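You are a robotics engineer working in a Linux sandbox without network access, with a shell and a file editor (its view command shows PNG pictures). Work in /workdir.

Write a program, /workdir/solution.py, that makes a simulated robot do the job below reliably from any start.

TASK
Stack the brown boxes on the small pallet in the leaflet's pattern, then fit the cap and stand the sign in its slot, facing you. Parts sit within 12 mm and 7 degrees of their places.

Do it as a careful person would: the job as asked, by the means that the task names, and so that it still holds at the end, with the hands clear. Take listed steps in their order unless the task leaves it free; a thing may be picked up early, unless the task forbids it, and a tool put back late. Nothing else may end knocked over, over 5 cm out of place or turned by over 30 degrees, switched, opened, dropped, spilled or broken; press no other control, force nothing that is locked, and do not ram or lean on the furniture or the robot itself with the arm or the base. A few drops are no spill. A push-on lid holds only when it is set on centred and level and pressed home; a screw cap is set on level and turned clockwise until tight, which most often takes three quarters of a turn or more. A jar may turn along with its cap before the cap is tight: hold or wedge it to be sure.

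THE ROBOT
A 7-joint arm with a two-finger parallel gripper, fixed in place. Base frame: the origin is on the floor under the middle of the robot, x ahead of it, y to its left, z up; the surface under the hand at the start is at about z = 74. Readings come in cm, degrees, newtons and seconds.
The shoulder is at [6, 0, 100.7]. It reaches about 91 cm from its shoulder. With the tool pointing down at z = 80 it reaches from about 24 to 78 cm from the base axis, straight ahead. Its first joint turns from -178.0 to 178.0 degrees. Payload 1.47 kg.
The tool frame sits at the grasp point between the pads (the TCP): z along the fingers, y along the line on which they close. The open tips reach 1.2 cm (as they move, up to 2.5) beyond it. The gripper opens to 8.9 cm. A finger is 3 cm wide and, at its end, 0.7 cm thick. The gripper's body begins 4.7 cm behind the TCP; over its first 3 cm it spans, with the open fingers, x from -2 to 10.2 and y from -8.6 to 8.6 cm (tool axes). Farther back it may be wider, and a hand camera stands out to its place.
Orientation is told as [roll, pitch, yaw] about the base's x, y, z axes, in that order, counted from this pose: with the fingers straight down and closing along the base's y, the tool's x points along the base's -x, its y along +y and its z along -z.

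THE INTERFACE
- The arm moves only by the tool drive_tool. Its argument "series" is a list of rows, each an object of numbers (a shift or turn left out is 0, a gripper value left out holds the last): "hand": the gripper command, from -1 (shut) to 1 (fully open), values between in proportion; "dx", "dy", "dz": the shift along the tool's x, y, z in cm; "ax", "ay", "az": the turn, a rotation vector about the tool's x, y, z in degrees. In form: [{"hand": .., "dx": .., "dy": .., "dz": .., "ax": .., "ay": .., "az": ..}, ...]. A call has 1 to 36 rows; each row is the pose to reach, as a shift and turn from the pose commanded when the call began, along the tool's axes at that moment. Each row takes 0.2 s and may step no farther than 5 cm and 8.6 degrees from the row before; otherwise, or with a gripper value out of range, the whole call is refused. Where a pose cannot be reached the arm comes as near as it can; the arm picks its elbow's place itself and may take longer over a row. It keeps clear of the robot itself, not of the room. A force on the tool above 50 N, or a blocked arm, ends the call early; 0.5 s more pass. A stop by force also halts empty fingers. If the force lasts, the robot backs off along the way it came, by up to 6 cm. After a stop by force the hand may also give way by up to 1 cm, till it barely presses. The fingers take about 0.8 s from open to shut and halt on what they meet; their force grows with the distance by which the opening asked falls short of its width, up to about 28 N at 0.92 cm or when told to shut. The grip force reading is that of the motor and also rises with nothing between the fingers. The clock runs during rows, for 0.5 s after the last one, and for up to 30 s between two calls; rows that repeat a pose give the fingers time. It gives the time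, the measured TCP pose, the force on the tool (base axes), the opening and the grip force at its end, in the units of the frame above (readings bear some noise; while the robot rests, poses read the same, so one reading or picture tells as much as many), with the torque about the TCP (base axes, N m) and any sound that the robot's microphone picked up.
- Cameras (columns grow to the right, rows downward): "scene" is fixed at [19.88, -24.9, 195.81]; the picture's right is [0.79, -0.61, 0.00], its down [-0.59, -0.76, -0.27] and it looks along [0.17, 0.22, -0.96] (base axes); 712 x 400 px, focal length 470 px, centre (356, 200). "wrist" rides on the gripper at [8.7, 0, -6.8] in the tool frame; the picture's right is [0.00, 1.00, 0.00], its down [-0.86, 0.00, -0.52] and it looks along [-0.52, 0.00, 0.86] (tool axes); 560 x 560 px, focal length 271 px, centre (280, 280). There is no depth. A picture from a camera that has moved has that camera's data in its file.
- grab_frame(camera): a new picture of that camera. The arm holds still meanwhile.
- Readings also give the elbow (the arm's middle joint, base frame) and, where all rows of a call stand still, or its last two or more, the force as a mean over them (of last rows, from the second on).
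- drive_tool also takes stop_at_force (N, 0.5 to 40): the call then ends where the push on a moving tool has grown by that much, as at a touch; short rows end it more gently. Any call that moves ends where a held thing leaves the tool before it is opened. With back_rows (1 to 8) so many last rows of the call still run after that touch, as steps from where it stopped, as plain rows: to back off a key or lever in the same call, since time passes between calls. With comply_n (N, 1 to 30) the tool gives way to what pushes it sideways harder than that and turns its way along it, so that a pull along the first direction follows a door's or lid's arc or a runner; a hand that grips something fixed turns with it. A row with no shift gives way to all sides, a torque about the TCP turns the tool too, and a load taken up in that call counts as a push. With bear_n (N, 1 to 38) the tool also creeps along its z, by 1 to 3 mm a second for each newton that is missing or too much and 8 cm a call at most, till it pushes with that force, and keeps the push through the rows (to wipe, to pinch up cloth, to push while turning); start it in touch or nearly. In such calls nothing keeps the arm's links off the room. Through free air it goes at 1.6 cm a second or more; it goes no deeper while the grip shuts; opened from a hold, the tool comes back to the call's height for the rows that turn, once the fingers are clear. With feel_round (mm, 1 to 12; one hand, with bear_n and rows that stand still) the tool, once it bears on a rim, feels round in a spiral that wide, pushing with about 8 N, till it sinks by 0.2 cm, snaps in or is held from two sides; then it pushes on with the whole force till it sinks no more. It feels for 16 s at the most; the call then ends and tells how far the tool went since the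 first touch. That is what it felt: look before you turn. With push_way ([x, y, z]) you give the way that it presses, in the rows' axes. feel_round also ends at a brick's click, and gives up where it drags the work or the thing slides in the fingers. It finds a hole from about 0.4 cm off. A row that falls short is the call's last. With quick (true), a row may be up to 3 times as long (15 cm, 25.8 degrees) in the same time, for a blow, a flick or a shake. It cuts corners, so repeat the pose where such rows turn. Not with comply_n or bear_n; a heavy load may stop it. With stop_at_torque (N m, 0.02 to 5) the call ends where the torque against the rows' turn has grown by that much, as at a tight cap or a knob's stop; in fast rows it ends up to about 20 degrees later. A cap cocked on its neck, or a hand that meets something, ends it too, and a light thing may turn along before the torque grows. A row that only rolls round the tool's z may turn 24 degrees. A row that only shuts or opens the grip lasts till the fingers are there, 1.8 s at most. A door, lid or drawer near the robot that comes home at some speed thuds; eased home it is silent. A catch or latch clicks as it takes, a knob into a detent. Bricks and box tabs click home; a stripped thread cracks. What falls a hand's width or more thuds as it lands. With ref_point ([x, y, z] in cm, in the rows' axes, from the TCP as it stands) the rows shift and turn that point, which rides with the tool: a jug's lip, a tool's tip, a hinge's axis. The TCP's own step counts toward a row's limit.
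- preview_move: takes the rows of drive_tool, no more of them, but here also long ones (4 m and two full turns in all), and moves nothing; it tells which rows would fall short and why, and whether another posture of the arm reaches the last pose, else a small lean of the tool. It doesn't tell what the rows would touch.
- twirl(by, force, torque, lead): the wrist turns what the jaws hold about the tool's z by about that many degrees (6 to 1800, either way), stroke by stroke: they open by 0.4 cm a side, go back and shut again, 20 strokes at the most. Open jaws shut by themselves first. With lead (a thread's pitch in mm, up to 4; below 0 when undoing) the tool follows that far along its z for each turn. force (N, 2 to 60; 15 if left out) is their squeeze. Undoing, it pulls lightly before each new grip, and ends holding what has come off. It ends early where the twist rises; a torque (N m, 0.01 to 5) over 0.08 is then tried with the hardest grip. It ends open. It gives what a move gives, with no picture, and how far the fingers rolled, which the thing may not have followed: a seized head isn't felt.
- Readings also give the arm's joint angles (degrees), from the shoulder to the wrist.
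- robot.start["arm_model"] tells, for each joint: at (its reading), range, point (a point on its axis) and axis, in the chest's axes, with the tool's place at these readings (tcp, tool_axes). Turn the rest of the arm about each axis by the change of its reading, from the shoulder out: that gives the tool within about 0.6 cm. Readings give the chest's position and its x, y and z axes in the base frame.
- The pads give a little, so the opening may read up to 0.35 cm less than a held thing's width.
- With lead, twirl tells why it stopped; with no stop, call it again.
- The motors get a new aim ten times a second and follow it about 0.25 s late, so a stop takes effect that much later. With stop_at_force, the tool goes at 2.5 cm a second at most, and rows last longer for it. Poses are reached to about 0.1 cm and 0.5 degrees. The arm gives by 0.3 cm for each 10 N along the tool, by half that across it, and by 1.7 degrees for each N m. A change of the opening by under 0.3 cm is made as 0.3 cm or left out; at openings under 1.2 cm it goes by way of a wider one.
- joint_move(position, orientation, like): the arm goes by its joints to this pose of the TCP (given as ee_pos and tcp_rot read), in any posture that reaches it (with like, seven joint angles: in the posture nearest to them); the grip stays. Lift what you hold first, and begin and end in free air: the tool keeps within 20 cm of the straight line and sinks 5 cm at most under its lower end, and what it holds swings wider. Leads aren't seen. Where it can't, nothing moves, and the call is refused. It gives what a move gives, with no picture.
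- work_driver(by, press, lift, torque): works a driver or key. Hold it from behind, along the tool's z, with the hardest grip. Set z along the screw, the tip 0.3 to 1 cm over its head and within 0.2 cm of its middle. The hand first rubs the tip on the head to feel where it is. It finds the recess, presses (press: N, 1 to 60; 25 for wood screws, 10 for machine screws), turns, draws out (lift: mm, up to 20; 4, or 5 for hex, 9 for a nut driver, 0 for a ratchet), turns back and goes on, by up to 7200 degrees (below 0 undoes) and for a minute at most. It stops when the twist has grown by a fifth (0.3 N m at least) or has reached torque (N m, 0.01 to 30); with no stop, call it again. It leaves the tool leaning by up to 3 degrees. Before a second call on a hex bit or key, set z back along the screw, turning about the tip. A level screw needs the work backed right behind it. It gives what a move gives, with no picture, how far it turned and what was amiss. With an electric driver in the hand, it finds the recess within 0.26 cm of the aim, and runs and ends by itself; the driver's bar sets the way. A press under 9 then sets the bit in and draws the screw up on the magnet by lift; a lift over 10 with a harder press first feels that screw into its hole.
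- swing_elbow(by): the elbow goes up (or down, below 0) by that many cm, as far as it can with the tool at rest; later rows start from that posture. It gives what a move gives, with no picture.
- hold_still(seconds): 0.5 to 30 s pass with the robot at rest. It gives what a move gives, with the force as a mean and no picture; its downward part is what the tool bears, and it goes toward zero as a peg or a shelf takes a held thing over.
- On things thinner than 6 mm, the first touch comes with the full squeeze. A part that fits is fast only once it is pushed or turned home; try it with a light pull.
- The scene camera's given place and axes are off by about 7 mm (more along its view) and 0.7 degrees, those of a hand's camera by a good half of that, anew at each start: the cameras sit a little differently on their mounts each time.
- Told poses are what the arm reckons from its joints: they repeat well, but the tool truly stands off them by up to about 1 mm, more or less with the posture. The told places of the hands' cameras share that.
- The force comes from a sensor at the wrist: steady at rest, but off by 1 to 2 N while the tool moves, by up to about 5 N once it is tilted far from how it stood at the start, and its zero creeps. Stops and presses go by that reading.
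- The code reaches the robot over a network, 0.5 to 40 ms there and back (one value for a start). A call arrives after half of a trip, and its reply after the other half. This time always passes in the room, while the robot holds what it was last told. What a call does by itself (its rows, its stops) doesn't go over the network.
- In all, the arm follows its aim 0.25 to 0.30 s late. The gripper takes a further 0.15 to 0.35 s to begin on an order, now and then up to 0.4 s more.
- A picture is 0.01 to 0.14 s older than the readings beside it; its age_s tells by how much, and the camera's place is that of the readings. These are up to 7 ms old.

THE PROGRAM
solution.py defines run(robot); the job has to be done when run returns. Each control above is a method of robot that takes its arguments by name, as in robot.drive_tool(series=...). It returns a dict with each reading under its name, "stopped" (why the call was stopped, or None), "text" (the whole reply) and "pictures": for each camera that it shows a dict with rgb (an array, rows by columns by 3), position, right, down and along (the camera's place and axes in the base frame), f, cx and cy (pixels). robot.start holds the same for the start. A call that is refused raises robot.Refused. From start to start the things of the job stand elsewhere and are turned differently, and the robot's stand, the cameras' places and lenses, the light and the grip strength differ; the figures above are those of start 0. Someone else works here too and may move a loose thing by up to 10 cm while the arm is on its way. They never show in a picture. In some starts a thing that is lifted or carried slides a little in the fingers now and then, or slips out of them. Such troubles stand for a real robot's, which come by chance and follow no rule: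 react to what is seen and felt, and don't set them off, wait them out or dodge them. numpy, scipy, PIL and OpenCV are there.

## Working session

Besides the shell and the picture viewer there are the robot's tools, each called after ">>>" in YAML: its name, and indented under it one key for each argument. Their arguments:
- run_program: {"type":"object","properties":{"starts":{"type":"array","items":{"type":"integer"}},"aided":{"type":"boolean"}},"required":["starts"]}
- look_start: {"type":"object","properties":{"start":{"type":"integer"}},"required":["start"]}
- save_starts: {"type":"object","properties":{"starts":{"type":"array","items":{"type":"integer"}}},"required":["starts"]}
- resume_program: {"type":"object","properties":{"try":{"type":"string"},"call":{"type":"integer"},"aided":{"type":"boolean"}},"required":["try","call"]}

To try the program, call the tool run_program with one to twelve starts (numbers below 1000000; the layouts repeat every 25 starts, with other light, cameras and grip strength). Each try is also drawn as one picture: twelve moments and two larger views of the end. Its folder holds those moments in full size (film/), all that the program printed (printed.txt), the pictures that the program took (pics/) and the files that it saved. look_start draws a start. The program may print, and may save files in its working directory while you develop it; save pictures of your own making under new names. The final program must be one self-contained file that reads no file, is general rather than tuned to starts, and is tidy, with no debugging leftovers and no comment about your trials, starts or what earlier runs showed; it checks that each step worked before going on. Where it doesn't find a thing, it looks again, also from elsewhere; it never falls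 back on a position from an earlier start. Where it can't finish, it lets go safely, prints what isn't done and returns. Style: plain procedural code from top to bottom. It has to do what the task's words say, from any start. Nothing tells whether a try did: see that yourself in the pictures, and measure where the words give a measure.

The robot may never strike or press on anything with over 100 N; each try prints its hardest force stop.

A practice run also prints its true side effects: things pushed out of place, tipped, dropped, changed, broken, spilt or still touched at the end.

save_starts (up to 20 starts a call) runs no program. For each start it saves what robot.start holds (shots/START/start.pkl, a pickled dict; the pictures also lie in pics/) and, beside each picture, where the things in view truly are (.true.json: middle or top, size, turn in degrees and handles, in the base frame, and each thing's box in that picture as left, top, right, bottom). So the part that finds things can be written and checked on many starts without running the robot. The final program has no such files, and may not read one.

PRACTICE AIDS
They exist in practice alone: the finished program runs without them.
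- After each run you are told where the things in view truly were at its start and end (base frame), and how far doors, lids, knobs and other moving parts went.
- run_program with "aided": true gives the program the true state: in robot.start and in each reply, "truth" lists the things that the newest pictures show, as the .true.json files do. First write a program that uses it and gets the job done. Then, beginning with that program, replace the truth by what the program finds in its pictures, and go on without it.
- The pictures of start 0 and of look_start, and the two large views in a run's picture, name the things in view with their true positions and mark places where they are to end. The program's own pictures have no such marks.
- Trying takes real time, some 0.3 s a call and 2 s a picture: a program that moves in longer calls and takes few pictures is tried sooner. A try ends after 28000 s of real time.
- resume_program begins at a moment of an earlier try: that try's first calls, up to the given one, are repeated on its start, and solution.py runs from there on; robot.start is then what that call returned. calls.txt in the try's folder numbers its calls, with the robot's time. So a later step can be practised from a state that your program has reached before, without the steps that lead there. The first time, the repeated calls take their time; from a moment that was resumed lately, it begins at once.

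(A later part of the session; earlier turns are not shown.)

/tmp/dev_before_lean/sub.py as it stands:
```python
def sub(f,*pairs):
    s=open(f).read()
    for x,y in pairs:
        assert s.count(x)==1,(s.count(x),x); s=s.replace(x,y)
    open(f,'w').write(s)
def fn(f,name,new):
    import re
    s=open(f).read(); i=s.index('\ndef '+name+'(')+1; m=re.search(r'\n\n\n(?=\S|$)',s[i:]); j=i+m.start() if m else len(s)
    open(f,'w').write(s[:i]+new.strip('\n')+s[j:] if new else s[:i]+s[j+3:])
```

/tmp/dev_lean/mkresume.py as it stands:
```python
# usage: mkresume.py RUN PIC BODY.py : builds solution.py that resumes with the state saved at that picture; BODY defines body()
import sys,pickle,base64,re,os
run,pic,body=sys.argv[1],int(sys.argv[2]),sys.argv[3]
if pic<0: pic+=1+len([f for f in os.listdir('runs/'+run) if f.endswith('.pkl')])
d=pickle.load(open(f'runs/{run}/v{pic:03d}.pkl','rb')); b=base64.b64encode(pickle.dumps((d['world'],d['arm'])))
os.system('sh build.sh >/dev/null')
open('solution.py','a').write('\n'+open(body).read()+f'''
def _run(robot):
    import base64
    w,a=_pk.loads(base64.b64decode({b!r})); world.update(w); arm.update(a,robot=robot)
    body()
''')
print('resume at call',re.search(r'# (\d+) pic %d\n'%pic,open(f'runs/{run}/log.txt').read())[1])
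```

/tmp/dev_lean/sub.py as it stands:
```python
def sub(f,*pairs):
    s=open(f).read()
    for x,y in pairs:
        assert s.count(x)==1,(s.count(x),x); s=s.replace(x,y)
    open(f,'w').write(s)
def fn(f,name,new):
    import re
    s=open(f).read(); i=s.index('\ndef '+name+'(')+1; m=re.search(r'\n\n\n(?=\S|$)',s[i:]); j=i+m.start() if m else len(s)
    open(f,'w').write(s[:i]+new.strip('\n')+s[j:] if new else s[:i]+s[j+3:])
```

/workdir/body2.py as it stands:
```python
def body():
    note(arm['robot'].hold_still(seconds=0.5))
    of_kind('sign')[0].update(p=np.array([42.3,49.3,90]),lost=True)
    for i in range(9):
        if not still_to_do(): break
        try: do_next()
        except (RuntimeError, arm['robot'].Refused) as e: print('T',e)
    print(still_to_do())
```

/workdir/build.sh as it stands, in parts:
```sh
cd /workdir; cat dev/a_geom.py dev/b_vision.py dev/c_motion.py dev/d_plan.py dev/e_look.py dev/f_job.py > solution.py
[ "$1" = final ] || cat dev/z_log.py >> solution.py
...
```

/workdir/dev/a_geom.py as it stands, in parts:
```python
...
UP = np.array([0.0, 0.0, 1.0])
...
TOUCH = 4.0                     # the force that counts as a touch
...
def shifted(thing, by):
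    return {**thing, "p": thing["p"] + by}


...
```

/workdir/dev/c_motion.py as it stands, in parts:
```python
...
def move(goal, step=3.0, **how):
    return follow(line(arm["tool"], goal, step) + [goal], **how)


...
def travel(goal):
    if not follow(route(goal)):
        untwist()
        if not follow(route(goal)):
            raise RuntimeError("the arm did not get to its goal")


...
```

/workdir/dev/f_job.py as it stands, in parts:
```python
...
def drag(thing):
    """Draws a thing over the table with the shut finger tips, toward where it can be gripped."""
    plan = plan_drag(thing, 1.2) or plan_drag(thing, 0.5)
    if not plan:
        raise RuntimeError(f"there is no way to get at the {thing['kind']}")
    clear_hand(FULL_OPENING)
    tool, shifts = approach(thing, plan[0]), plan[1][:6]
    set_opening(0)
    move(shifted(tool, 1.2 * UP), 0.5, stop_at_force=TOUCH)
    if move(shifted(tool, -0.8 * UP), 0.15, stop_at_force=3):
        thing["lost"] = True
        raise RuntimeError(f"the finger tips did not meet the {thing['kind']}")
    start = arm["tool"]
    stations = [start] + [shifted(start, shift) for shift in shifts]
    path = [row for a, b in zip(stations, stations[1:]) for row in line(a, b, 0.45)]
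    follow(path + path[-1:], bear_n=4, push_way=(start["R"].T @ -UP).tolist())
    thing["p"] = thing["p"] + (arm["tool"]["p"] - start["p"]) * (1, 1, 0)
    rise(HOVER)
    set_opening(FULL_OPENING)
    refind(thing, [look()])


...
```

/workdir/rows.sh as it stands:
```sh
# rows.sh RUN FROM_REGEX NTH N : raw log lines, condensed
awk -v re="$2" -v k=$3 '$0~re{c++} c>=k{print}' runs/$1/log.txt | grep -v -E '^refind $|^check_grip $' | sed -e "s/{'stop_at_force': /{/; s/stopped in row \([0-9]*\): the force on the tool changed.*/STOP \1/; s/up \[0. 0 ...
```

View /workdir/runs/034_start510/film.png

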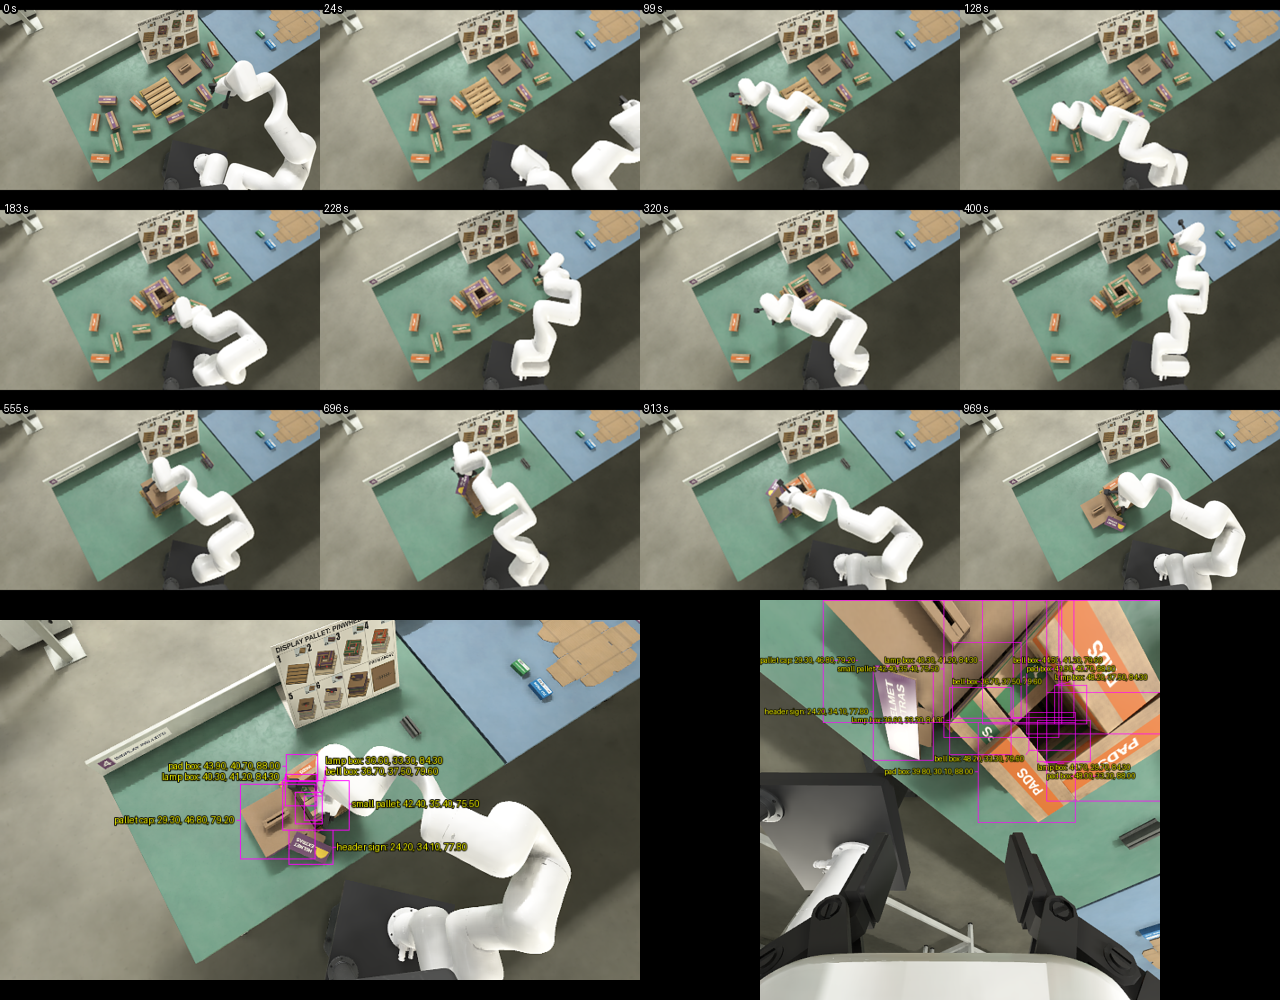

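```bash
cd /workdir && sh rows.sh 034_start510 '^drag' 1 16 | grep '#' | grep -v pic;echo; sh rows.sh 034_start510 '^drag' 4 75 | grep -E '#|^[a-z]' | grep -v 'pic [0-9]' | cut -c1-140
```

```text
 # 11 1 [36.51, 53.6, 103.81] [0.2, -12.1, -36.4] F [-1.0, 0.2, 0.0] w 8.87 [ 78 34 -21 61 -1 88 -84] el 122 
 # 12 31 [38.19, 56.71, 86.4] [0.1, 9.8, 166.5] F [-0.6, 0.1, 0.0] w 8.87 [ 92 48 -43 78 24 63 63] el 117 
 # 14 28 [45.82, 51.73, 93.45] [-0.1, 10.1, -53.5] F [-0.3, -0.9, 0.2] w 8.87 [ 58 38 -13 71 19 71 -85] el 121 
 # 16 1 [45.81, 51.73, 93.45] [-0.1, 10.1, -53.5] F [-0.4, -1.0, 0.2] w 0.0 [ 58 38 -13 71 19 71 -85] el 121 
 # 17 33 {4.0} [42.48, 52.44, 86.45] [14.4, 32.9, -97.9] F [-0.3, 0.2, 0.1] w 0.0 [ 72 26 -13 116 43 4 -58] el 125 STOP 18
 # 18 36 {3} [42.65, 52.48, 86.52] [14.2, 33.7, -99.6] F [-0.2, -0.6, 1.2] w 0.0 [ 72 26 -13 116 44 3 -57] el 125 STOP 4
 # 19 5 {'bear_n': 4} [41.53, 53.53, 86.23] [14.4, 34.1, -99.9] F [0.4, -0.4, 1.8] w 0.0 [ 75 27 -14 116 43 2 -54] el 124 
 # 20 4 [41.57, 53.47, 96.21] [14.5, 34.4, -99.9] F [-0.2, 0.0, -0.6] w 0.0 [ 90 17 -34 115 26 14 -38] el 127 
 # 21 1 [41.57, 53.48, 96.22] [14.5, 34.4, -99.9] F [-0.2, 0.0, -0.5] w 8.87 [ 90 17 -34 115 26 14 -38] el 127 

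drag sign14 [42.86 55.57 74.19] 160.2 up [-0. 0.91 -0.42] s 0.99 e 1.00
 # 47 1 [41.43, 53.46, 96.01] [14.2, 34.4, -100.3] F [-0.1, 0.0, -0.3] w 8.87 [103 21 -48 114 41 17 -48] el 127 
 # 48 24 [38.27, 56.82, 86.41] [0.0, 10.1, 166.2] F [-0.8, 0.4, 0.1] w 8.87 [100 57 -60 76 40 68 56] el 114 
 # 50 28 [45.75, 51.77, 93.49] [0.2, 10.0, -53.7] F [-0.3, -0.7, 0.3] w 8.87 [ 71 41 -34 71 32 74 -91] el 120 
refind -> True sign14 [42.86 55.51 74.19] 160.1 up [-0. 0.91 -0.42] s 0.95 e 0.94 moved [-0.01 -0.05 0. ] miss 0.06 ERR [-0.11 -0.08 0.02] 0
 # 52 1 [45.75, 51.77, 93.49] [0.2, 10.0, -53.7] F [-0.3, -0.8, 0.2] w 0.0 [ 71 41 -34 71 32 74 -91] el 120 
 # 53 33 {4.0} [42.29, 52.53, 86.38] [14.5, 33.4, -98.6] F [-0.5, 0.5, 0.4] w 0.0 [ 89 30 -31 113 65 10 -73] el 124 STOP 18
 # 54 36 {3} [42.49, 52.47, 86.39] [14.7, 33.9, -100.1] F [0.2, 0.1, 1.5] w 0.0 [ 89 30 -31 113 66 8 -72] el 124 STOP 4
 # 55 5 {'bear_n': 4} [41.31, 53.51, 86.09] [14.7, 34.5, -100.6] F [0.0, 0.0, 1.2] w 0.0 [ 90 31 -30 113 66 7 -70] el 124 
 # 56 4 [41.39, 53.45, 96.08] [14.7, 34.8, -100.6] F [0.0, 0.0, -0.4] w 0.0 [107 23 -52 114 44 18 -50] el 126 
 # 57 1 [41.31, 53.41, 96.06] [14.7, 34.8, -100.6] F [-0.1, 0.0, -0.3] w 8.87 [107 23 -52 114 44 18 -50] el 126 
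refind -> True sign14 [42.86 55.58 74.19] 160.2 up [-0. 0.91 -0.42] s 0.99 e 1.00 moved [ 1.18 -0.97 0. ] miss 1.54 ERR [-0.1 -0.02 0.02] 0 
drag sign14 [42.86 55.58 74.19] 160.2 up [-0. 0.91 -0.42] s 0.99 e 1.00
 # 59 1 [41.31, 53.41, 96.06] [14.8, 34.8, -100.6] F [-0.1, -0.1, -0.3] w 8.87 [107 23 -52 114 44 18 -50] el 126 
 # 60 24 [38.25, 56.88, 86.41] [0.1, 9.9, 166.6] F [-0.7, 0.4, 0.0] w 8.87 [101 58 -62 76 43 70 55] el 114 
 # 62 28 [45.78, 51.74, 93.42] [0.2, 9.9, -53.7] F [-0.4, -0.8, 0.3] w 8.87 [ 72 42 -36 71 34 75 -92] el 120 
refind -> True sign14 [42.85 55.52 74.19] 160.1 up [-0. 0.91 -0.42] s 0.96 e 0.94 moved [-0.01 -0.07 0. ] miss 0.07 ERR [-0.11 -0.08 0.02] 0
 # 64 1 [45.78, 51.74, 93.41] [0.2, 9.9, -53.7] F [-0.4, -0.7, 0.2] w 0.0 [ 72 42 -36 71 34 75 -92] el 120 
 # 65 32 {4.0} [42.15, 52.67, 85.96] [12.3, 32.0, -103.9] F [-1.1, 0.4, 1.1] w 0.0 [ 95 33 -38 112 63 14 -64] el 123 STOP 19
 # 66 36 {3} [42.4, 52.55, 86.03] [12.3, 32.5, -105.4] F [-0.2, 0.1, 1.4] w 0.0 [ 96 33 -39 112 63 13 -62] el 123 STOP 3
 # 67 5 {'bear_n': 4} [41.29, 53.69, 85.5] [12.3, 32.7, -105.4] F [-0.7, 0.3, 0.7] w 0.0 [ 96 34 -38 112 63 12 -61] el 123 
 # 68 4 [41.3, 53.6, 95.48] [12.3, 32.8, -105.3] F [-0.4, -0.1, -0.8] w 0.0 [110 27 -56 112 45 22 -45] el 126 
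 # 69 1 [41.34, 53.57, 95.49] [12.3, 32.8, -105.3] F [-0.2, 0.0, -0.4] w 8.84 [110 27 -56 112 45 22 -45] el 126 
refind -> True sign14 [42.85 55.55 74.19] 160.2 up [-0. 0.91 -0.42] s 0.99 e 1.00 moved [ 1.11 -1.1 0. ] miss 1.57 ERR [-0.11 -0.05 0.02] 0 
drag sign14 [42.85 55.55 74.19] 160.2 up [-0. 0.91 -0.42] s 0.99 e 1.00
 # 71 1 [41.34, 53.57, 95.49] [12.3, 32.8, -105.3] F [-0.1, 0.0, -0.5] w 8.84 [110 27 -56 112 45 22 -45] el 126 
 # 72 23 [38.19, 56.84, 86.4] [-0.3, 9.7, 166.1] F [-0.8, 0.3, 0.0] w 8.84 [102 60 -65 76 46 70 54] el 113 heard: thud
 # 74 28 [45.75, 51.82, 93.49] [0.3, 9.7, -53.6] F [-0.5, -0.7, 0.2] w 8.84 [ 74 43 -40 70 37 76 -93] el 120 
refind -> False sign14 [42.85 55.55 74.19] 160.2 up [-0. 0.91 -0.42] s 0.99 e 1.00 moved [0. 0. 0.] miss 0.00 ERR [-2.51 -1.35 1.02] -2 tilt
search sign14 [42.85 55.55 74.19] 160.2 up [-0. 0.91 -0.42] s 0.99 e 1.00
 # 76 3 [45.78, 51.77, 99.53] [0.3, 9.6, -53.6] F [-0.2, -0.8, 0.2] w 8.84 [ 71 41 -39 61 34 84 -90] el 120 
 # 77 1 [45.78, 51.77, 99.51] [0.3, 9.6, -53.6] F [-0.2, -0.8, 0.1] w 8.84 [ 71 41 -39 61 34 84 -90] el 120 
 # 78 29 [47.58, 50.14, 103.8] [0.1, -12.1, 146.5] F [-0.2, -0.6, 0.5] w 8.84 [ 59 53 -46 33 47 106 72] el 115 
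 # 80 20 [39.94, 51.22, 104.17] [0.1, 14.9, -123.6] F [-0.3, -0.1, -0.2] w 8.84 [103 25 -58 89 25 64 -15] el 126 
 # 82 10 [34.05, 42.41, 99.47] [-0.1, 39.8, -123.5] F [-0.2, 0.0, -0.5] w 8.84 [103 -19 -49 142 -44 14 33] el 130 
 # 84 25 [36.09, 57.8, 103.81] [0.3, -12.0, -33.9] F [-0.9, 0.4, 0.1] w 8.84 [ 81 51 -41 37 19 99 -90] el 116 
search -> sign14 [45.26 57.18 74.17] -18.4 up [-0. -0.98 -0.18] s 0.96 e 0.97 ERR [-0.11 -0.05 0. ] -0 tilt 100
pick_up sign14 [45.26 57.18 74.17] -18.4 up [-0. -0.98 -0.18] s 0.96 e 0.97 grip [-4.95 -1.88 -3. ] [-77.44 -2.15 10.02 0. ] open 8.8
 # 86 1 [36.09, 57.8, 103.81] [0.3, -12.0, -33.9] F [-0.9, 0.5, 0.1] w 8.84 [ 81 51 -41 37 19 98 -90] el 116 
 # 87 32 [40.67, 58.46, 86.4] [0.1, 10.0, 165.7] F [-0.7, 0.4, 0.0] w 8.84 [ 93 61 -58 65 41 72 58] el 112 
 # 89 27 [48.09, 53.35, 90.35] [0.0, 10.3, -54.8] F [-0.4, -0.6, 0.2] w 8.84 [ 66 48 -30 63 34 74 -90] el 117 
refind -> True sign14 [45.25 57.16 74.17] -18.4 up [-0. -0.98 -0.18] s 1.00 e 0.99 moved [-0.01 -0.01 0. ] miss 0.02 ERR [-0.12 -0.06 0. ] -
 # 91 28 [40.21, 57.45, 83.37] [10.2, 0.0, 161.7] F [-0.8, 0.0, 0.4] w 8.84 [ 75 71 -50 38 42 93 66] el 107 
 # 92 15 {4.0} [39.73, 56.37, 76.59] [10.2, 0.0, 161.8] F [-1.0, 0.0, 0.4] w 8.84 [ 81 71 -48 52 43 82 62] el 107 
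 # 93 1 [39.71, 56.4, 76.71] [10.0, 0.0, 161.8] F [-1.4, 0.2, 2.6] w 6.0 [ 81 71 -48 52 43 82 62] el 107 
 # 94 6 [39.57, 58.64, 79.54] [10.2, 0.1, 161.7] F [-0.8, 0.1, 0.4] w 6.0 [ 73 75 -46 32 41 91 69] el 105 
set_down sign14 [28.6 35.4 90. ] 90.0 up [ 0. -1. 0.] s 0.96 e 0.97
 # 95 27 [31.58, 30.5, 103.5] [0.0, -0.2, -90.1] F [-0.7, -0.1, 0.1] w 6.0 [112 -27 -51 121 -21 78 -21] el 128 
check_grip -> [ 0.11 0. -0.13] [-0. 0.03 -0. ] ERR [-0.07 0.05 0.07] -0 tilt 89
 # 97 4 [31.63, 30.38, 96.34] [-0.1, 0.3, -90.1] F [-0.6, -0.1, 0.3] w 6.0 [113 -26 -56 131 -23 66 -21] el 128 
 # 98 9 {4.0} [31.61, 30.37, 92.4] [0.3, 0.3, -90.1] F [-0.7, -0.3, 0.3] w 6.0 [113 -23 -60 135 -23 58 -22] el 129 
 # 99 2 {6} [31.71, 30.41, 92.3] [-0.2, 0.2, -90.1] F [-0.8, -0.3, 0.1] w 6.0 [114 -22 -60 135 -22 58 -22] el 129 
 # 100 12 {4.0} [31.7, 30.32, 91.72] [0.1, 0.3, -90.2] F [-1.0, -1.3, 2.8] w 6.0 [114 -22 -61 136 -23 57 -22] el 129 STOP 7
 # 101 1 [31.71, 30.33, 91.72] [-0.2, -0.3, -90.2] F [-0.8, -0.3, 0.2] w 7.16 [115 -21 -61 135 -22 58 -22] el 129 
 # 102 4 [31.64, 30.28, 101.67] [-0.2, -0.1, -89.8] F [-0.5, -0.6, 0.3] w 7.16 [111 -27 -52 124 -22 75 -21] el 128 
refind -> False sign14 [28.6 35.4 90. ] 90.0 up [ 0. -1. 0.] s 1.00 e 0.99 moved [0. 0. 0.] miss 0.00 ERR [ 8.5 1.3 12.2] 8 tilt 107
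```

```bash
cd /workdir && python3 - <<'E'
import sys; sys.path.insert(0,'dev')
from sub import *
sub('dev/f_job.py',
('''    move(shifted(tool, 1.2 * UP), 0.5, stop_at_force=TOUCH)
    if move(shifted(tool, -0.8 * UP), 0.15, stop_at_force=3):
        thing["lost"] = True
''','''    travel(shifted(tool, 7 * UP))
    way_is_free = move(shifted(tool, 1.2 * UP), 0.5, stop_at_force=TOUCH)
    if not way_is_free or move(shifted(tool, -0.8 * UP), 0.15, stop_at_force=3):
        thing["lost"] = True
'''))
E
grep -h -A12 '^drag' runs/01[4-9]*/log.txt runs/03[03]*/log.txt | grep "stop_at_force': 4" | grep -c stopped;  grep -h -A12 '^drag' runs/01[4-9]*/log.txt runs/03[03]*/log.txt | grep -c "stop_at_force': 4"
python3 dev/mkresume.py 033_start510 -1 body2.py
```

```text
0
51
resume at call 341
```

>>> resume_program:
  try: "032_start510"
  call: 357
  aided: true

```text
start 510: the program ran to its end; ended at 910 s after 78 calls; force stops 0; side effects: none; picture: runs/035_start510/film.png
truly, at the start (base frame, cm): bell box middle [30.2, 23.0, 76.6], turned -53.0 degrees; bell box middle [19.3, 61.5, 76.6], turned 38.0 degrees; bell box middle [50.4, 7.6, 76.6], turned 45.0 degrees; bell box middle [31.5, 68.3, 76.6], turned 102.0 degrees; lamp box middle [18.4, 42.2, 76.1], turned 109.0 degrees; lamp box middle [7.0, 54.9, 76.1], turned 31.0 degrees; lamp box middle [40.6, 10.6, 76.1], turned 80.0 degrees; lamp box middle [63.5, -2.9, 76.1], turned -54.0 degrees; pad box middle [-4.4, 62.0, 75.6], turned 101.0 degrees; pad box middle [34.3, 48.8, 75.6], turned 61.0 degrees; pad box middle [15.8, 72.5, 75.6], turned 9.0 degrees; pad box middle [86.0, 6.1, 75.6], turned -155.0 degrees; pallet cap middle [65.8, 23.6, 76.3], turned -41.0 degrees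; header sign middle [73.9, 9.6, 78.5], turned 45.0 degrees; small pallet middle [42.4, 35.4, 75.5], turned -45.0 degrees
truly, at the end (base frame, cm): bell box middle [40.4, 29.5, 79.6], turned 135.0 degrees; bell box middle [44.5, 41.2, 79.6], turned 135.0 degrees; bell box middle [36.7, 37.5, 79.6], turned 45.0 degrees; lamp box middle [36.6, 33.2, 84.3], turned 135.0 degrees; pallet cap middle [42.3, 35.5, 89.7], turned 135.0 degrees; header sign middle [41.5, 52.0, 75.9], turned -18.0 degrees; small pallet middle [42.4, 35.4, 75.5], turned -45.0 degrees
['standing the sign']
calls 78 pics 16 cpu 11
```

```bash
cd /workdir && sh rows.sh 035_start510 '^drag' 1 70 | grep -E '#|^[a-z]' | grep -v 'pic [0-9]' | cut -c1-150 | head -48
```

```text
drag sign14 [42.88 55.5 74.21] -20.0 up [ 0. -0.91 -0.42] s 0.88 e 0.92
 # 11 1 [36.57, 53.64, 103.79] [0.0, -11.9, -36.2] F [-0.9, 0.2, 0.0] w 8.87 [ 78 34 -21 61 0 88 -84] el 122 
 # 12 31 [38.29, 56.7, 86.44] [-0.1, 9.9, 166.1] F [-0.8, 0.4, 0.1] w 8.87 [ 92 48 -43 78 24 62 64] el 118 
 # 14 28 [45.75, 51.78, 93.5] [0.2, 9.9, -53.5] F [-0.3, -0.9, 0.3] w 8.87 [ 58 37 -13 72 19 71 -85] el 121 
refind -> True sign14 [42.87 55.5 74.21] -20.0 up [ 0. -0.91 -0.42] s 0.95 e 0.94 moved [-0.01 0. 0. ] miss 0.01 ERR [-0.1 0.01 0.05] 0 tilt 115
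 # 16 1 [45.75, 51.78, 93.5] [0.2, 9.9, -53.5] F [-0.4, -0.8, 0.2] w 0.0 [ 58 37 -13 72 19 71 -85] el 121 
 # 17 31 [39.18, 53.06, 85.05] [0.3, 57.8, -158.8] F [-0.8, 1.6, -0.5] w 0.0 [127 61 -65 124 11 -6 60] el 113 
 # 18 13 {4.0} [39.15, 53.11, 79.3] [0.3, 57.8, -158.8] F [-0.9, 1.6, -0.5] w 0.0 [124 68 -60 121 14 -10 64] el 109 
 # 19 15 {3} [39.2, 53.12, 78.45] [-0.2, 58.0, -159.3] F [-1.0, 1.9, 0.1] w 0.0 [123 70 -60 120 15 -10 65] el 108 STOP 9
 # 20 5 {'bear_n': 4} [38.17, 54.16, 78.14] [-0.1, 58.2, -159.1] F [0.7, 1.5, 2.5] w 0.0 [125 71 -60 119 16 -8 66] el 108 
 # 21 4 [38.12, 54.08, 88.0] [-0.3, 58.0, -159.3] F [-0.9, 1.7, -0.6] w 0.0 [130 59 -68 123 12 -2 58] el 114 
 # 22 1 [38.12, 54.09, 87.99] [-0.2, 58.0, -159.2] F [-0.9, 1.6, -0.6] w 8.87 [130 59 -68 123 12 -2 58] el 114 
refind -> True sign14 [42.79 55.55 74.21] -19.5 up [ 0. -0.91 -0.42] s 1.00 e 1.00 moved [ 0.96 -0.99 0. ] miss 1.43 ERR [-0.05 0.05 0.05] 0 tilt 115
 # 24 3 [38.17, 54.04, 93.99] [-0.2, 58.0, -159.3] F [-1.0, 1.6, -0.7] w 8.87 [134 53 -75 123 10 3 54] el 117 
 # 25 1 [38.17, 54.05, 93.98] [-0.2, 58.0, -159.2] F [-0.9, 1.6, -0.6] w 8.87 [134 53 -75 123 10 3 54] el 117 
untwist 
 # 26 3 [38.11, 54.07, 100.74] [-0.2, 58.0, -159.2] F [-0.8, 1.6, -0.6] w 8.87 [139 48 -83 120 8 10 50] el 120 
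 # 27 joint 0 [30.43, 41.27, 111.71] [-0.1, 9.9, -120.8] F [-0.5, -0.3, 0.1] w 8.87 [ 58 -8 2 103 0 74 0] el 130 
drag sign14 [42.79 55.55 74.21] -19.5 up [ 0. -0.91 -0.42] s 1.00 e 1.00
 # 28 1 [30.47, 41.28, 111.67] [0.0, 9.9, -120.9] F [-0.5, -0.2, 0.0] w 8.87 [ 58 -7 2 103 0 74 0] el 130 
 # 29 23 [38.16, 56.77, 86.48] [-0.2, 9.9, 166.8] F [-0.7, 0.3, 0.0] w 8.87 [ 64 40 -2 79 -10 60 82] el 120 
 # 31 28 [45.62, 51.8, 93.46] [0.1, 9.8, -53.7] F [-0.4, -0.8, 0.2] w 8.87 [ 30 39 29 72 -9 69 -70] el 120 
refind -> True sign14 [42.85 55.51 74.21] -19.6 up [ 0. -0.91 -0.42] s 0.96 e 0.95 moved [ 0.06 -0.04 0. ] miss 0.07 ERR [0. 0.01 0.05] 0 tilt 115
 # 33 1 [45.62, 51.8, 93.46] [0.1, 9.8, -53.7] F [-0.3, -0.8, 0.2] w 0.0 [ 31 39 29 72 -9 69 -70] el 120 
 # 34 30 [39.43, 53.17, 85.22] [0.3, 52.1, -158.7] F [-0.8, 1.5, -0.4] w 0.0 [ 76 27 -13 113 -90 28 124] el 125 
 # 35 13 {4.0} [39.41, 53.17, 79.41] [0.2, 51.6, -159.3] F [-0.8, 1.5, -0.4] w 0.0 [ 75 35 -13 110 -96 28 134] el 122 
 # 36 15 {3} [39.39, 53.25, 78.56] [-0.5, 52.2, -159.8] F [-0.8, 1.9, -0.2] w 0.0 [ 76 36 -13 110 -99 28 137] el 121 STOP 9
 # 37 5 {'bear_n': 4} [38.4, 54.25, 78.23] [-0.4, 52.4, -159.8] F [0.8, 1.2, 3.0] w 0.0 [ 76 37 -12 109 -97 30 136] el 121 
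 # 38 4 [38.43, 54.26, 88.01] [-0.5, 52.1, -159.6] F [-0.7, 2.0, -0.5] w 0.0 [ 74 24 -10 113 -85 31 119] el 125 
 # 39 1 [38.38, 54.26, 88.01] [-0.4, 52.1, -159.6] F [-0.7, 1.5, -0.5] w 8.87 [ 74 24 -10 113 -85 31 119] el 125 
refind -> True sign14 [42.78 55.52 74.21] -19.0 up [ 0. -0.91 -0.42] s 0.99 e 1.00 moved [ 0.92 -0.99 0. ] miss 1.43 ERR [-0.03 0.01 0.05] -0 tilt 115
 # 41 3 [38.36, 54.24, 94.07] [-0.5, 52.0, -159.6] F [-0.8, 1.4, -0.6] w 8.87 [ 73 17 -8 113 -77 33 108] el 127 
 # 42 1 [38.36, 54.26, 94.05] [-0.4, 52.0, -159.6] F [-0.9, 1.4, -0.6] w 8.87 [ 73 17 -8 113 -77 33 108] el 127 
untwist 
 # 43 3 [38.36, 54.22, 100.66] [-0.5, 52.0, -159.6] F [-0.6, 1.4, -0.6] w 8.87 [ 72 11 -6 111 -67 36 96] el 128 
 # 44 joint 0 [30.58, 41.22, 111.72] [0.1, 10.1, -120.8] F [-0.4, -0.4, 0.1] w 8.87 [ 58 -8 1 103 0 74 0] el 130 
drag sign14 [42.78 55.52 74.21] -19.0 up [ 0. -0.91 -0.42] s 0.99 e 1.00
 # 45 1 [30.61, 41.23, 111.7] [0.1, 10.0, -120.9] F [-0.5, -0.4, 0.1] w 8.87 [ 58 -8 1 103 0 74 0] el 130 
 # 46 23 [38.1, 56.69, 86.42] [0.2, 9.9, 166.6] F [-0.6, 0.3, 0.0] w 8.87 [ 65 40 -2 78 -10 60 82] el 120 
 # 48 28 [45.64, 51.72, 93.41] [0.4, 10.0, -53.6] F [-0.3, -0.8, 0.3] w 8.87 [ 30 39 28 73 -8 68 -71] el 121 
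refind -> True sign14 [42.75 55.5 74.21] -19.0 up [ 0. -0.91 -0.42] s 0.98 e 0.97 moved [-0.03 -0.02 0. ] miss 0.04 ERR [-0.06 -0.01 0.05] 0 tilt 115
 # 50 1 [45.64, 51.72, 93.42] [0.4, 10.0, -53.6] F [-0.2, -0.7, 0.2] w 0.0 [ 30 39 28 73 -8 68 -71] el 121 
 # 51 30 [39.3, 53.13, 85.18] [0.0, 52.0, -158.8] F [-0.8, 1.5, -0.6] w 0.0 [ 76 27 -13 113 -90 28 125] el 125 
 # 52 13 {4.0} [39.33, 53.17, 79.45] [0.0, 52.0, -159.3] F [-0.9, 1.4, -0.5] w 0.0 [ 76 34 -13 110 -98 28 135] el 122 
 # 53 15 {3} [39.33, 53.18, 78.55] [0.0, 52.0, -159.3] F [-0.6, 2.0, 0.3] w 0.0 [ 76 36 -13 110 -98 28 136] el 122 STOP 9
 # 54 5 {'bear_n': 4} [38.31, 54.28, 78.22] [0.0, 52.1, -159.3] F [0.4, 1.4, 2.0] w 0.0 [ 76 37 -12 109 -97 30 136] el 121 
 # 55 4 [38.34, 54.16, 88.12] [0.0, 51.9, -159.3] F [-0.8, 1.5, -0.6] w 0.0 [ 74 24 -10 113 -84 31 118] el 126 
 # 56 1 [38.35, 54.16, 88.11] [0.0, 52.0, -159.3] F [-0.8, 1.4, -0.6] w 8.87 [ 75 24 -10 113 -84 31 118] el 126 
```

```bash
cd /workdir && cat build.sh && wc -l dev/[a-f]_*.py && cat dev/f_job.py
```

```text
cd /workdir; cat dev/a_geom.py dev/b_vision.py dev/c_motion.py dev/d_plan.py dev/e_look.py dev/f_job.py > solution.py
[ "$1" = final ] || cat dev/z_log.py >> solution.py
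python3 -c "import solution" && wc -l solution.py
  206 dev/a_geom.py
  512 dev/b_vision.py
  241 dev/c_motion.py
  215 dev/d_plan.py
  127 dev/e_look.py
  339 dev/f_job.py
 1640 total
# ---------------------------------------------------------------- handling

def confirm(thing, views):
    before = dict(thing)
    if not refind(thing, views) or miss(thing, before) > 0.7:
        raise RuntimeError(f"the {thing['kind']} is not where it was")


def approach(thing, tool):
    """Looks at a thing from over a pose planned for it; gives that pose as it now should be."""
    relative = compose(invert(thing), tool)
    above = shifted(tool, HOVER * UP)
    if thing["kind"] != "sign":
        confirm(thing, [look_from(above)])
    elif abs(thing["R"][2, 1]) < 0.5:
        confirm(thing, look_beside(above, 12))
    else:
        confirm(thing, [look_from(viewpoint(thing["p"], roll, 10, 20)) for roll in (-70, 70)])
    return drawn_in(compose(thing, relative))


def pick_up(thing, grip):
    clear_hand(grip["opening"])
    tool = approach(thing, grip)
    drawn_back = drawn_in(shifted(tool, 7 * grip["up"]))
    travel(drawn_back)
    touched = not move(tool, 0.5, stop_at_force=TOUCH)
    if thing["kind"] != "sign":
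        confirm(thing, [look()])
    if touched and (arm["tool"]["p"] - tool["p"]) @ grip["up"] > max(0.4, grip["depth"] - 2.0):
        thing.update({"lost": True, "more room": min(1.0, thing.get("more room", 0) + 0.5)})
        move(drawn_back, 0.8)
        raise RuntimeError(f"the fingers met something beside the {thing['kind']}")
    by_edges = thing["kind"] == "sign" and grip["width"] > 1
    set_opening(grip["width"] - LIGHT_SQUEEZE if by_edges else 0)
    give = grip["width"] - arm["opening"]
    if abs(give - 0.1) > min(0.45, 0.55 * grip["width"]) or (by_edges and give > LIGHT_SQUEEZE / 2):
        set_opening(grip["opening"])
        thing["lost"] = True
        move(drawn_back, 0.8)
        raise RuntimeError(f"the fingers did not get hold of the {thing['kind']}")
    arm.update(held=thing, grip=centred(compose(invert(arm["tool"]), thing)), held_opening=arm["opening"],
               origin=dict(thing))
    # A thing that slides in a grip off its middle swings down, and needs that much more room under it.
    arm["sag"] = min(7.0, 0.7 + 3.5 * span(outward(tool, (0, 0, 1)), thing["p"]))
    thing.update({"carried": thing.get("carried", 0) + 1, "more room": 0})
    # A fallen sign may lean on the stack, under the cap's rim.
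    away = 3.5 * unit((thing["p"] - of_kind("pallet")[0]["p"]) * (1, 1, 0)) if fallen_sign(thing) else 0
    move(drawn_in(shifted(arm["tool"], 3 * UP + away)), 0.8)


def centred(grip):
    """A thing's pose in the tool's axes, squared and centred as the shut fingers leave it."""
    across = grip["R"][:, np.abs(grip["R"][1]).argmax()]
    squaring = spin(swing(across * np.sign(across[1]), np.array([0, 1.0, 0])))
    squared = pose(squaring @ grip["p"], squaring @ grip["R"], kind=grip["kind"])
    return shifted(squared, blocks(squared)[0][0] * (0, -1, 0))


def holding_sign_by_faces():
    return arm["held"] is not None and arm["held"]["kind"] == "sign" and arm["held_opening"] < 1


def tool_for(goal):
    return compose(goal, invert(arm["grip"]))


def check_grip():
    """Measures how the held thing sits in the fingers, since it may have slid."""
    view, held = look(), arm["held"]
    x, y, z = view["tool"]["R"].T
    freedom = [np.r_[x, 0, 0, 0], np.r_[0.1 * y, 0, 0, 0], np.r_[z, 0, 0, 0], np.r_[0, 0, 0, z], np.r_[0, 0, 0, 10 * y]]
    guesses = [nudged(held, np.r_[along * x - down * UP, pitch * y])
               for pitch, along, down in product((0, 15, -15), (0, 0.8, -0.8, 1.8, -1.8), (0, 0.8))]
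    seen = (best_of(guesses[:6], [view], others(held), 0.8, freedom=freedom, reaches=(0.5, 0.25, 0.12))
            or best_of(guesses, [view], others(held), 0.5, freedom=freedom, reaches=(0.9, 0.5, 0.25, 0.12)))
    if seen and angle_between(seen["R"][:, 0], held["R"][:, 0]) < 2.5:
        seen = fit({**seen, "R": held["R"]}, [view], others(held), freedom[:-1], (0.25, 0.12))
    if seen:
        arm["grip"] = centred(compose(invert(view["tool"]), seen))


def set_down(goal):
    """Lowers the held thing to its goal, clear of its neighbours till the last moment, and lets it go as it bears."""
    thing = arm["held"]
    aside = goal.get("aside", np.zeros(3))
    lift = BOX_HEIGHT.get(thing["kind"], CAP_HEIGHT) + 2.0
    travel(tool_for(shifted(goal, aside + (lift + arm["sag"]) * UP)))
    for _ in range(2):
        check_grip()
        tool = tool_for(goal)
        if room_for(tool, arm["opening"] + RELEASE, obstacles(thing)) < -0.2:
            raise RuntimeError(f"the {thing['kind']} has slid too far in the fingers")
        move(shifted(tool, aside + lift * UP))
        if move(shifted(tool, aside + 0.5 * UP), 0.5, stop_at_force=TOUCH):
            settle(shifted(tool, 0.4 * UP), 0.1)
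            if not move(shifted(tool, -1.2 * UP), 0.15, stop_at_force=TOUCH):
                if thing["p"][2] < goal["p"][2] + 0.4 and span(thing["p"], goal["p"]) < 0.5:
                    break
        move(shifted(tool, aside + (lift + 1.0) * UP), 1.5)
    else:
        world["doubt"] = goal["p"]
        raise RuntimeError(f"the {thing['kind']} did not come to rest at its place")
    let_go(goal)
    refind(thing, [look()])


def let_go(goal):
    arm["held"].update(p=goal["p"], R=goal["R"])
    arm["held"] = None
    set_opening(arm["opening"] + RELEASE)
    rise(HOVER)


def lower_and_lose():
    """Lowers the held thing just as it hangs, and lets it go where it bears."""
    held = arm["held"]
    move(shifted(arm["tool"], (TABLE - arm["tool"]["p"][2]) * UP), 0.3, stop_at_force=TOUCH)
    let_go(held)
    held["lost"] = True


def put_aside():
    """Sets the held thing on a free spot of the table or back where it was, upright if the grip allows it."""
    held = arm["held"]
    spots = free_spots(held, UPRIGHT) + [arm["origin"]]
    for spot in spots:
        if span(spot["p"], held["p"]) > 5 and fits(tool_for(spot), arm["opening"] + RELEASE, obstacles(held)):
            return set_down(spot)
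    spot = max(spots, key=lambda spot: spot.get("room", 0) + 2 * on_table(spot, -4))
    travel(from_polar(np.r_[to_polar(spot)[:2], to_polar(arm["tool"])[2:]]))
    return lower_and_lose()


def drag(thing):
    """Draws a thing over the table with the shut finger tips, toward where it can be gripped."""
    plan = plan_drag(thing, 1.2) or plan_drag(thing, 0.5)
    if not plan:
        raise RuntimeError(f"there is no way to get at the {thing['kind']}")
    clear_hand(FULL_OPENING)
    tool, shifts = approach(thing, plan[0]), plan[1][:6]
    set_opening(0)
    travel(shifted(tool, 7 * UP))
    way_is_free = move(shifted(tool, 1.2 * UP), 0.5, stop_at_force=TOUCH)
    if not way_is_free or move(shifted(tool, -0.8 * UP), 0.15, stop_at_force=3):
        thing["lost"] = True
        raise RuntimeError(f"the finger tips did not meet the {thing['kind']}")
    start = arm["tool"]
    stations = [start] + [shifted(start, shift) for shift in shifts]
    path = [row for a, b in zip(stations, stations[1:]) for row in line(a, b, 0.45)]
    follow(path + path[-1:], bear_n=4, push_way=(start["R"].T @ -UP).tolist())
    thing["p"] = thing["p"] + (arm["tool"]["p"] - start["p"]) * (1, 1, 0)
    rise(HOVER)
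    set_opening(FULL_OPENING)
    refind(thing, [look()])


def bring(thing, goals, waiting=()):
    """Takes a thing to one of its goals or, where no grip does that, a step nearer to being able to."""
    waiting = (*waiting, thing["name"])
    for cover in covers(thing):
        if cover["name"] not in waiting:
            return bring(cover, [], waiting)
    plan = any(grips(thing)) and (plan_carry(thing, goals) or plan_halfway(thing))
    if plan:
        pick_up(thing, plan[0])
        return set_down(plan[1])
    for box in loose_boxes():
        near = clearance(blocks(box), blocks(thing) + way_in(thing)) < 1.5
        if box["name"] not in waiting and near and any(grips(box)):
            return bring(box, [], waiting)
    return drag(thing)


def recover(thing):
    """Finds a lost thing or, where it may be hidden, takes away what lies over its place."""
    if any(cover["kind"] == "cap" for cover in covers(thing)) or not search(thing):
        if not covers(thing):
            raise RuntimeError(f"the {thing['kind']} was not found")
        bring(covers(thing)[0], [])


# ---------------------------------------------------------------- the job

def sits(thing, place):
    """Whether a thing is at a place; a box that has been handled again is let off more lightly."""
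    allowed = min(0.25 + 0.2 * thing.get("carried", 0), 0.85) if thing["kind"] in BOX_HEIGHT else 0.85
    return thing["kind"] == place["kind"] and not thing.get("lost") and miss(thing, place) < allowed


def open_places():
    return [place for place in stack_places() if not any(sits(box, place) for box in of_kind(place["kind"]))]


def loose_boxes():
    places = stack_places()
    return [box for box in of_kind(*BOX_HEIGHT) if not any(sits(box, place) for place in places)]


def fill(place):
    """One step toward a box at its place in the stack."""
    loose = loose_boxes()
    urgent = [box for box in loose if lies_over(box, place) or hemmed_in(box, place)]
    farthest_first = sorted(loose, key=lambda box: -span(box["p"], SHOULDER))
    choice = [box for box in urgent + farthest_first if box["kind"] == place["kind"]]
    chosen = next((box for box in choice if plan_carry(box, both_ways(place))), choice[0])
    in_the_way = [box for box in urgent if box is not chosen]
    if in_the_way:
        bring(in_the_way[0], [])
    else:
        bring(chosen, both_ways(place))
    if not any(other["kind"] == place["kind"] for other in open_places()):
        world["doubt"] = np.r_[of_kind("pallet")[0]["p"][:2], place["p"][2]]


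def cap_place():
    """The cap's place, centred on the top layer as it stands."""
    pallet = of_kind("pallet")[0]
    points = inward(pallet, corners(all_blocks(of_kind(LAYERS[-1][0]))))
    middle = (points.min(axis=0) + points.max(axis=0))[:2] / 2
    return compose(pallet, pose(np.r_[middle, sum(BOX_HEIGHT.values()) + CAP_PLATE], np.eye(3), kind="cap"))


def sign_place():
    return compose(of_kind("cap")[0], pose((0, 0, SIGN_HEIGHT + 0.05), np.eye(3), kind="sign"))


def slot_in(goal):
    """Feels for the slot with the held sign's tab, nearest places first, and lets the sign go in it."""
    tool = tool_for(goal)
    # The sign may have slid in the fingers, so the height of the rim is first felt beside the slot.
    aim = shifted(tool, 0.7 * goal["R"][:, 1])
    travel(shifted(aim, (RIDGE_HEIGHT + 3.5) * UP))
    if move(shifted(aim, 0.8 * UP), 0.15, stop_at_force=TOUCH):
        raise RuntimeError("the sign did not meet the rim of the slot")
    rim = arm["tool"]["p"][2] - tool["p"][2]
    for along, across in sorted(product(range(-3, 4), range(-2, 3)), key=lambda step: np.hypot(1.4 * step[0], step[1])):
        move(shifted(aim, (rim + 0.6) * UP), 0.5)
        aim = shifted(tool, goal["R"] @ (0.4 * along, 0.12 * across, 0))
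        settle(shifted(aim, (rim + 0.6) * UP), 0.04)
        move(shifted(aim, -0.6 * UP), 0.12, stop_at_force=TOUCH + 1)
        height = arm["tool"]["p"][2] - tool["p"][2]
        if height < rim - 1.1:
            let_go(goal)
            return
        rim = max(rim, height)
    raise RuntimeError("the sign did not go into its slot")


def stand_sign():
    sign, cap = of_kind("sign")[0], of_kind("cap")[0]
    # The side that faces away from the pallet in the holder comes to face the robot.
    place = min(both_ways(sign_place()), key=lambda way: angle_between(turn("z", 45) @ way["R"][:, 0], sign["R"][:, 0]))
    in_cap = compose(invert(cap), place)
    if not arm["held"]:
        plan = plan_carry(sign, [place]) or plan_carry(sign, both_ways(place))
        if not plan:
            bring(sign, regrip_spots(sign, both_ways(place)))
            return
        pick_up(sign, plan[0])
        in_cap = compose(invert(cap), plan[1])
    tool = tool_for(compose(cap, in_cap))
    confirm(cap, look_beside(shifted(tool, (RIDGE_HEIGHT + 3.5) * UP), 3))
    slot_in(compose(cap, in_cap))
    refind(sign, look_beside(shifted(tool, HOVER * UP), 12))


def put_away():
    if holding_sign_by_faces():
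        slot_in(shifted(of_kind("holder")[0], SIGN_TOP * UP))
    else:
        put_aside()


def still_to_do():
    if "outline" not in world:
        return ["finding the things"]
    left = [f"placing a {place['kind']} box" for place in open_places()]
    if left or not sits(of_kind("cap")[0], cap_place()):
        left.append("fitting the cap")
    if left or not sits(of_kind("sign")[0], sign_place()):
        left.append("standing the sign")
    return left


def do_next():
    """Does one step of the first thing that is still to be done."""
    lost = sorted((thing for thing in world["things"] if thing.get("lost")), key=lambda thing: -thing["p"][2])
    if "outline" not in world:
        survey()
    elif arm["held"] and (lost or not holding_sign_by_faces()):
        put_away()
    elif twisted() and not arm["held"]:
        clear_hand(FULL_OPENING)
        untwist()
    elif lost:
        recover(lost[0])
    elif "doubt" in world and not arm["held"]:
        look_over(world.pop("doubt"))
    elif open_places():
        fill(open_places()[0])
    elif not sits(of_kind("cap")[0], cap_place()):
        bring(of_kind("cap")[0], both_ways(cap_place()))
    else:
        stand_sign()


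def leave_off(last_resort):
    """Puts away what is held, at the last resort by lowering it where it is, and lifts the hand clear."""
    if arm["held"] and last_resort:
        lower_and_lose()
    elif arm["held"]:
        put_away()
    rise(max(1.0, TABLE + 32 - arm["tool"]["p"][2]))


def run(robot):
    arm.clear()
    world.clear()
    arm.update(robot=robot, offset=np.zeros(3), held=None)
    world.update(mount=dict(TOLD_MOUNT), things=[])
    note(robot.start)
    setbacks = (RuntimeError, ValueError, LookupError, robot.Refused)
    troubles = []
    for _ in range(MOST_STEPS):
        if not still_to_do() or (len(troubles) >= 5 and len(set(troubles[-5:])) == 1):
            break
        try:
            do_next()
        except setbacks as trouble:
            print(f"Trouble: {trouble}")
            troubles.append((str(trouble), len(still_to_do())))
    for last_resort in (False, False, True):
        try:
            leave_off(last_resort)
            break
        except setbacks as trouble:
            print(f"Trouble: {trouble}")
    print("Not done: " + ", ".join(still_to_do()) if still_to_do() else "Done.")
```

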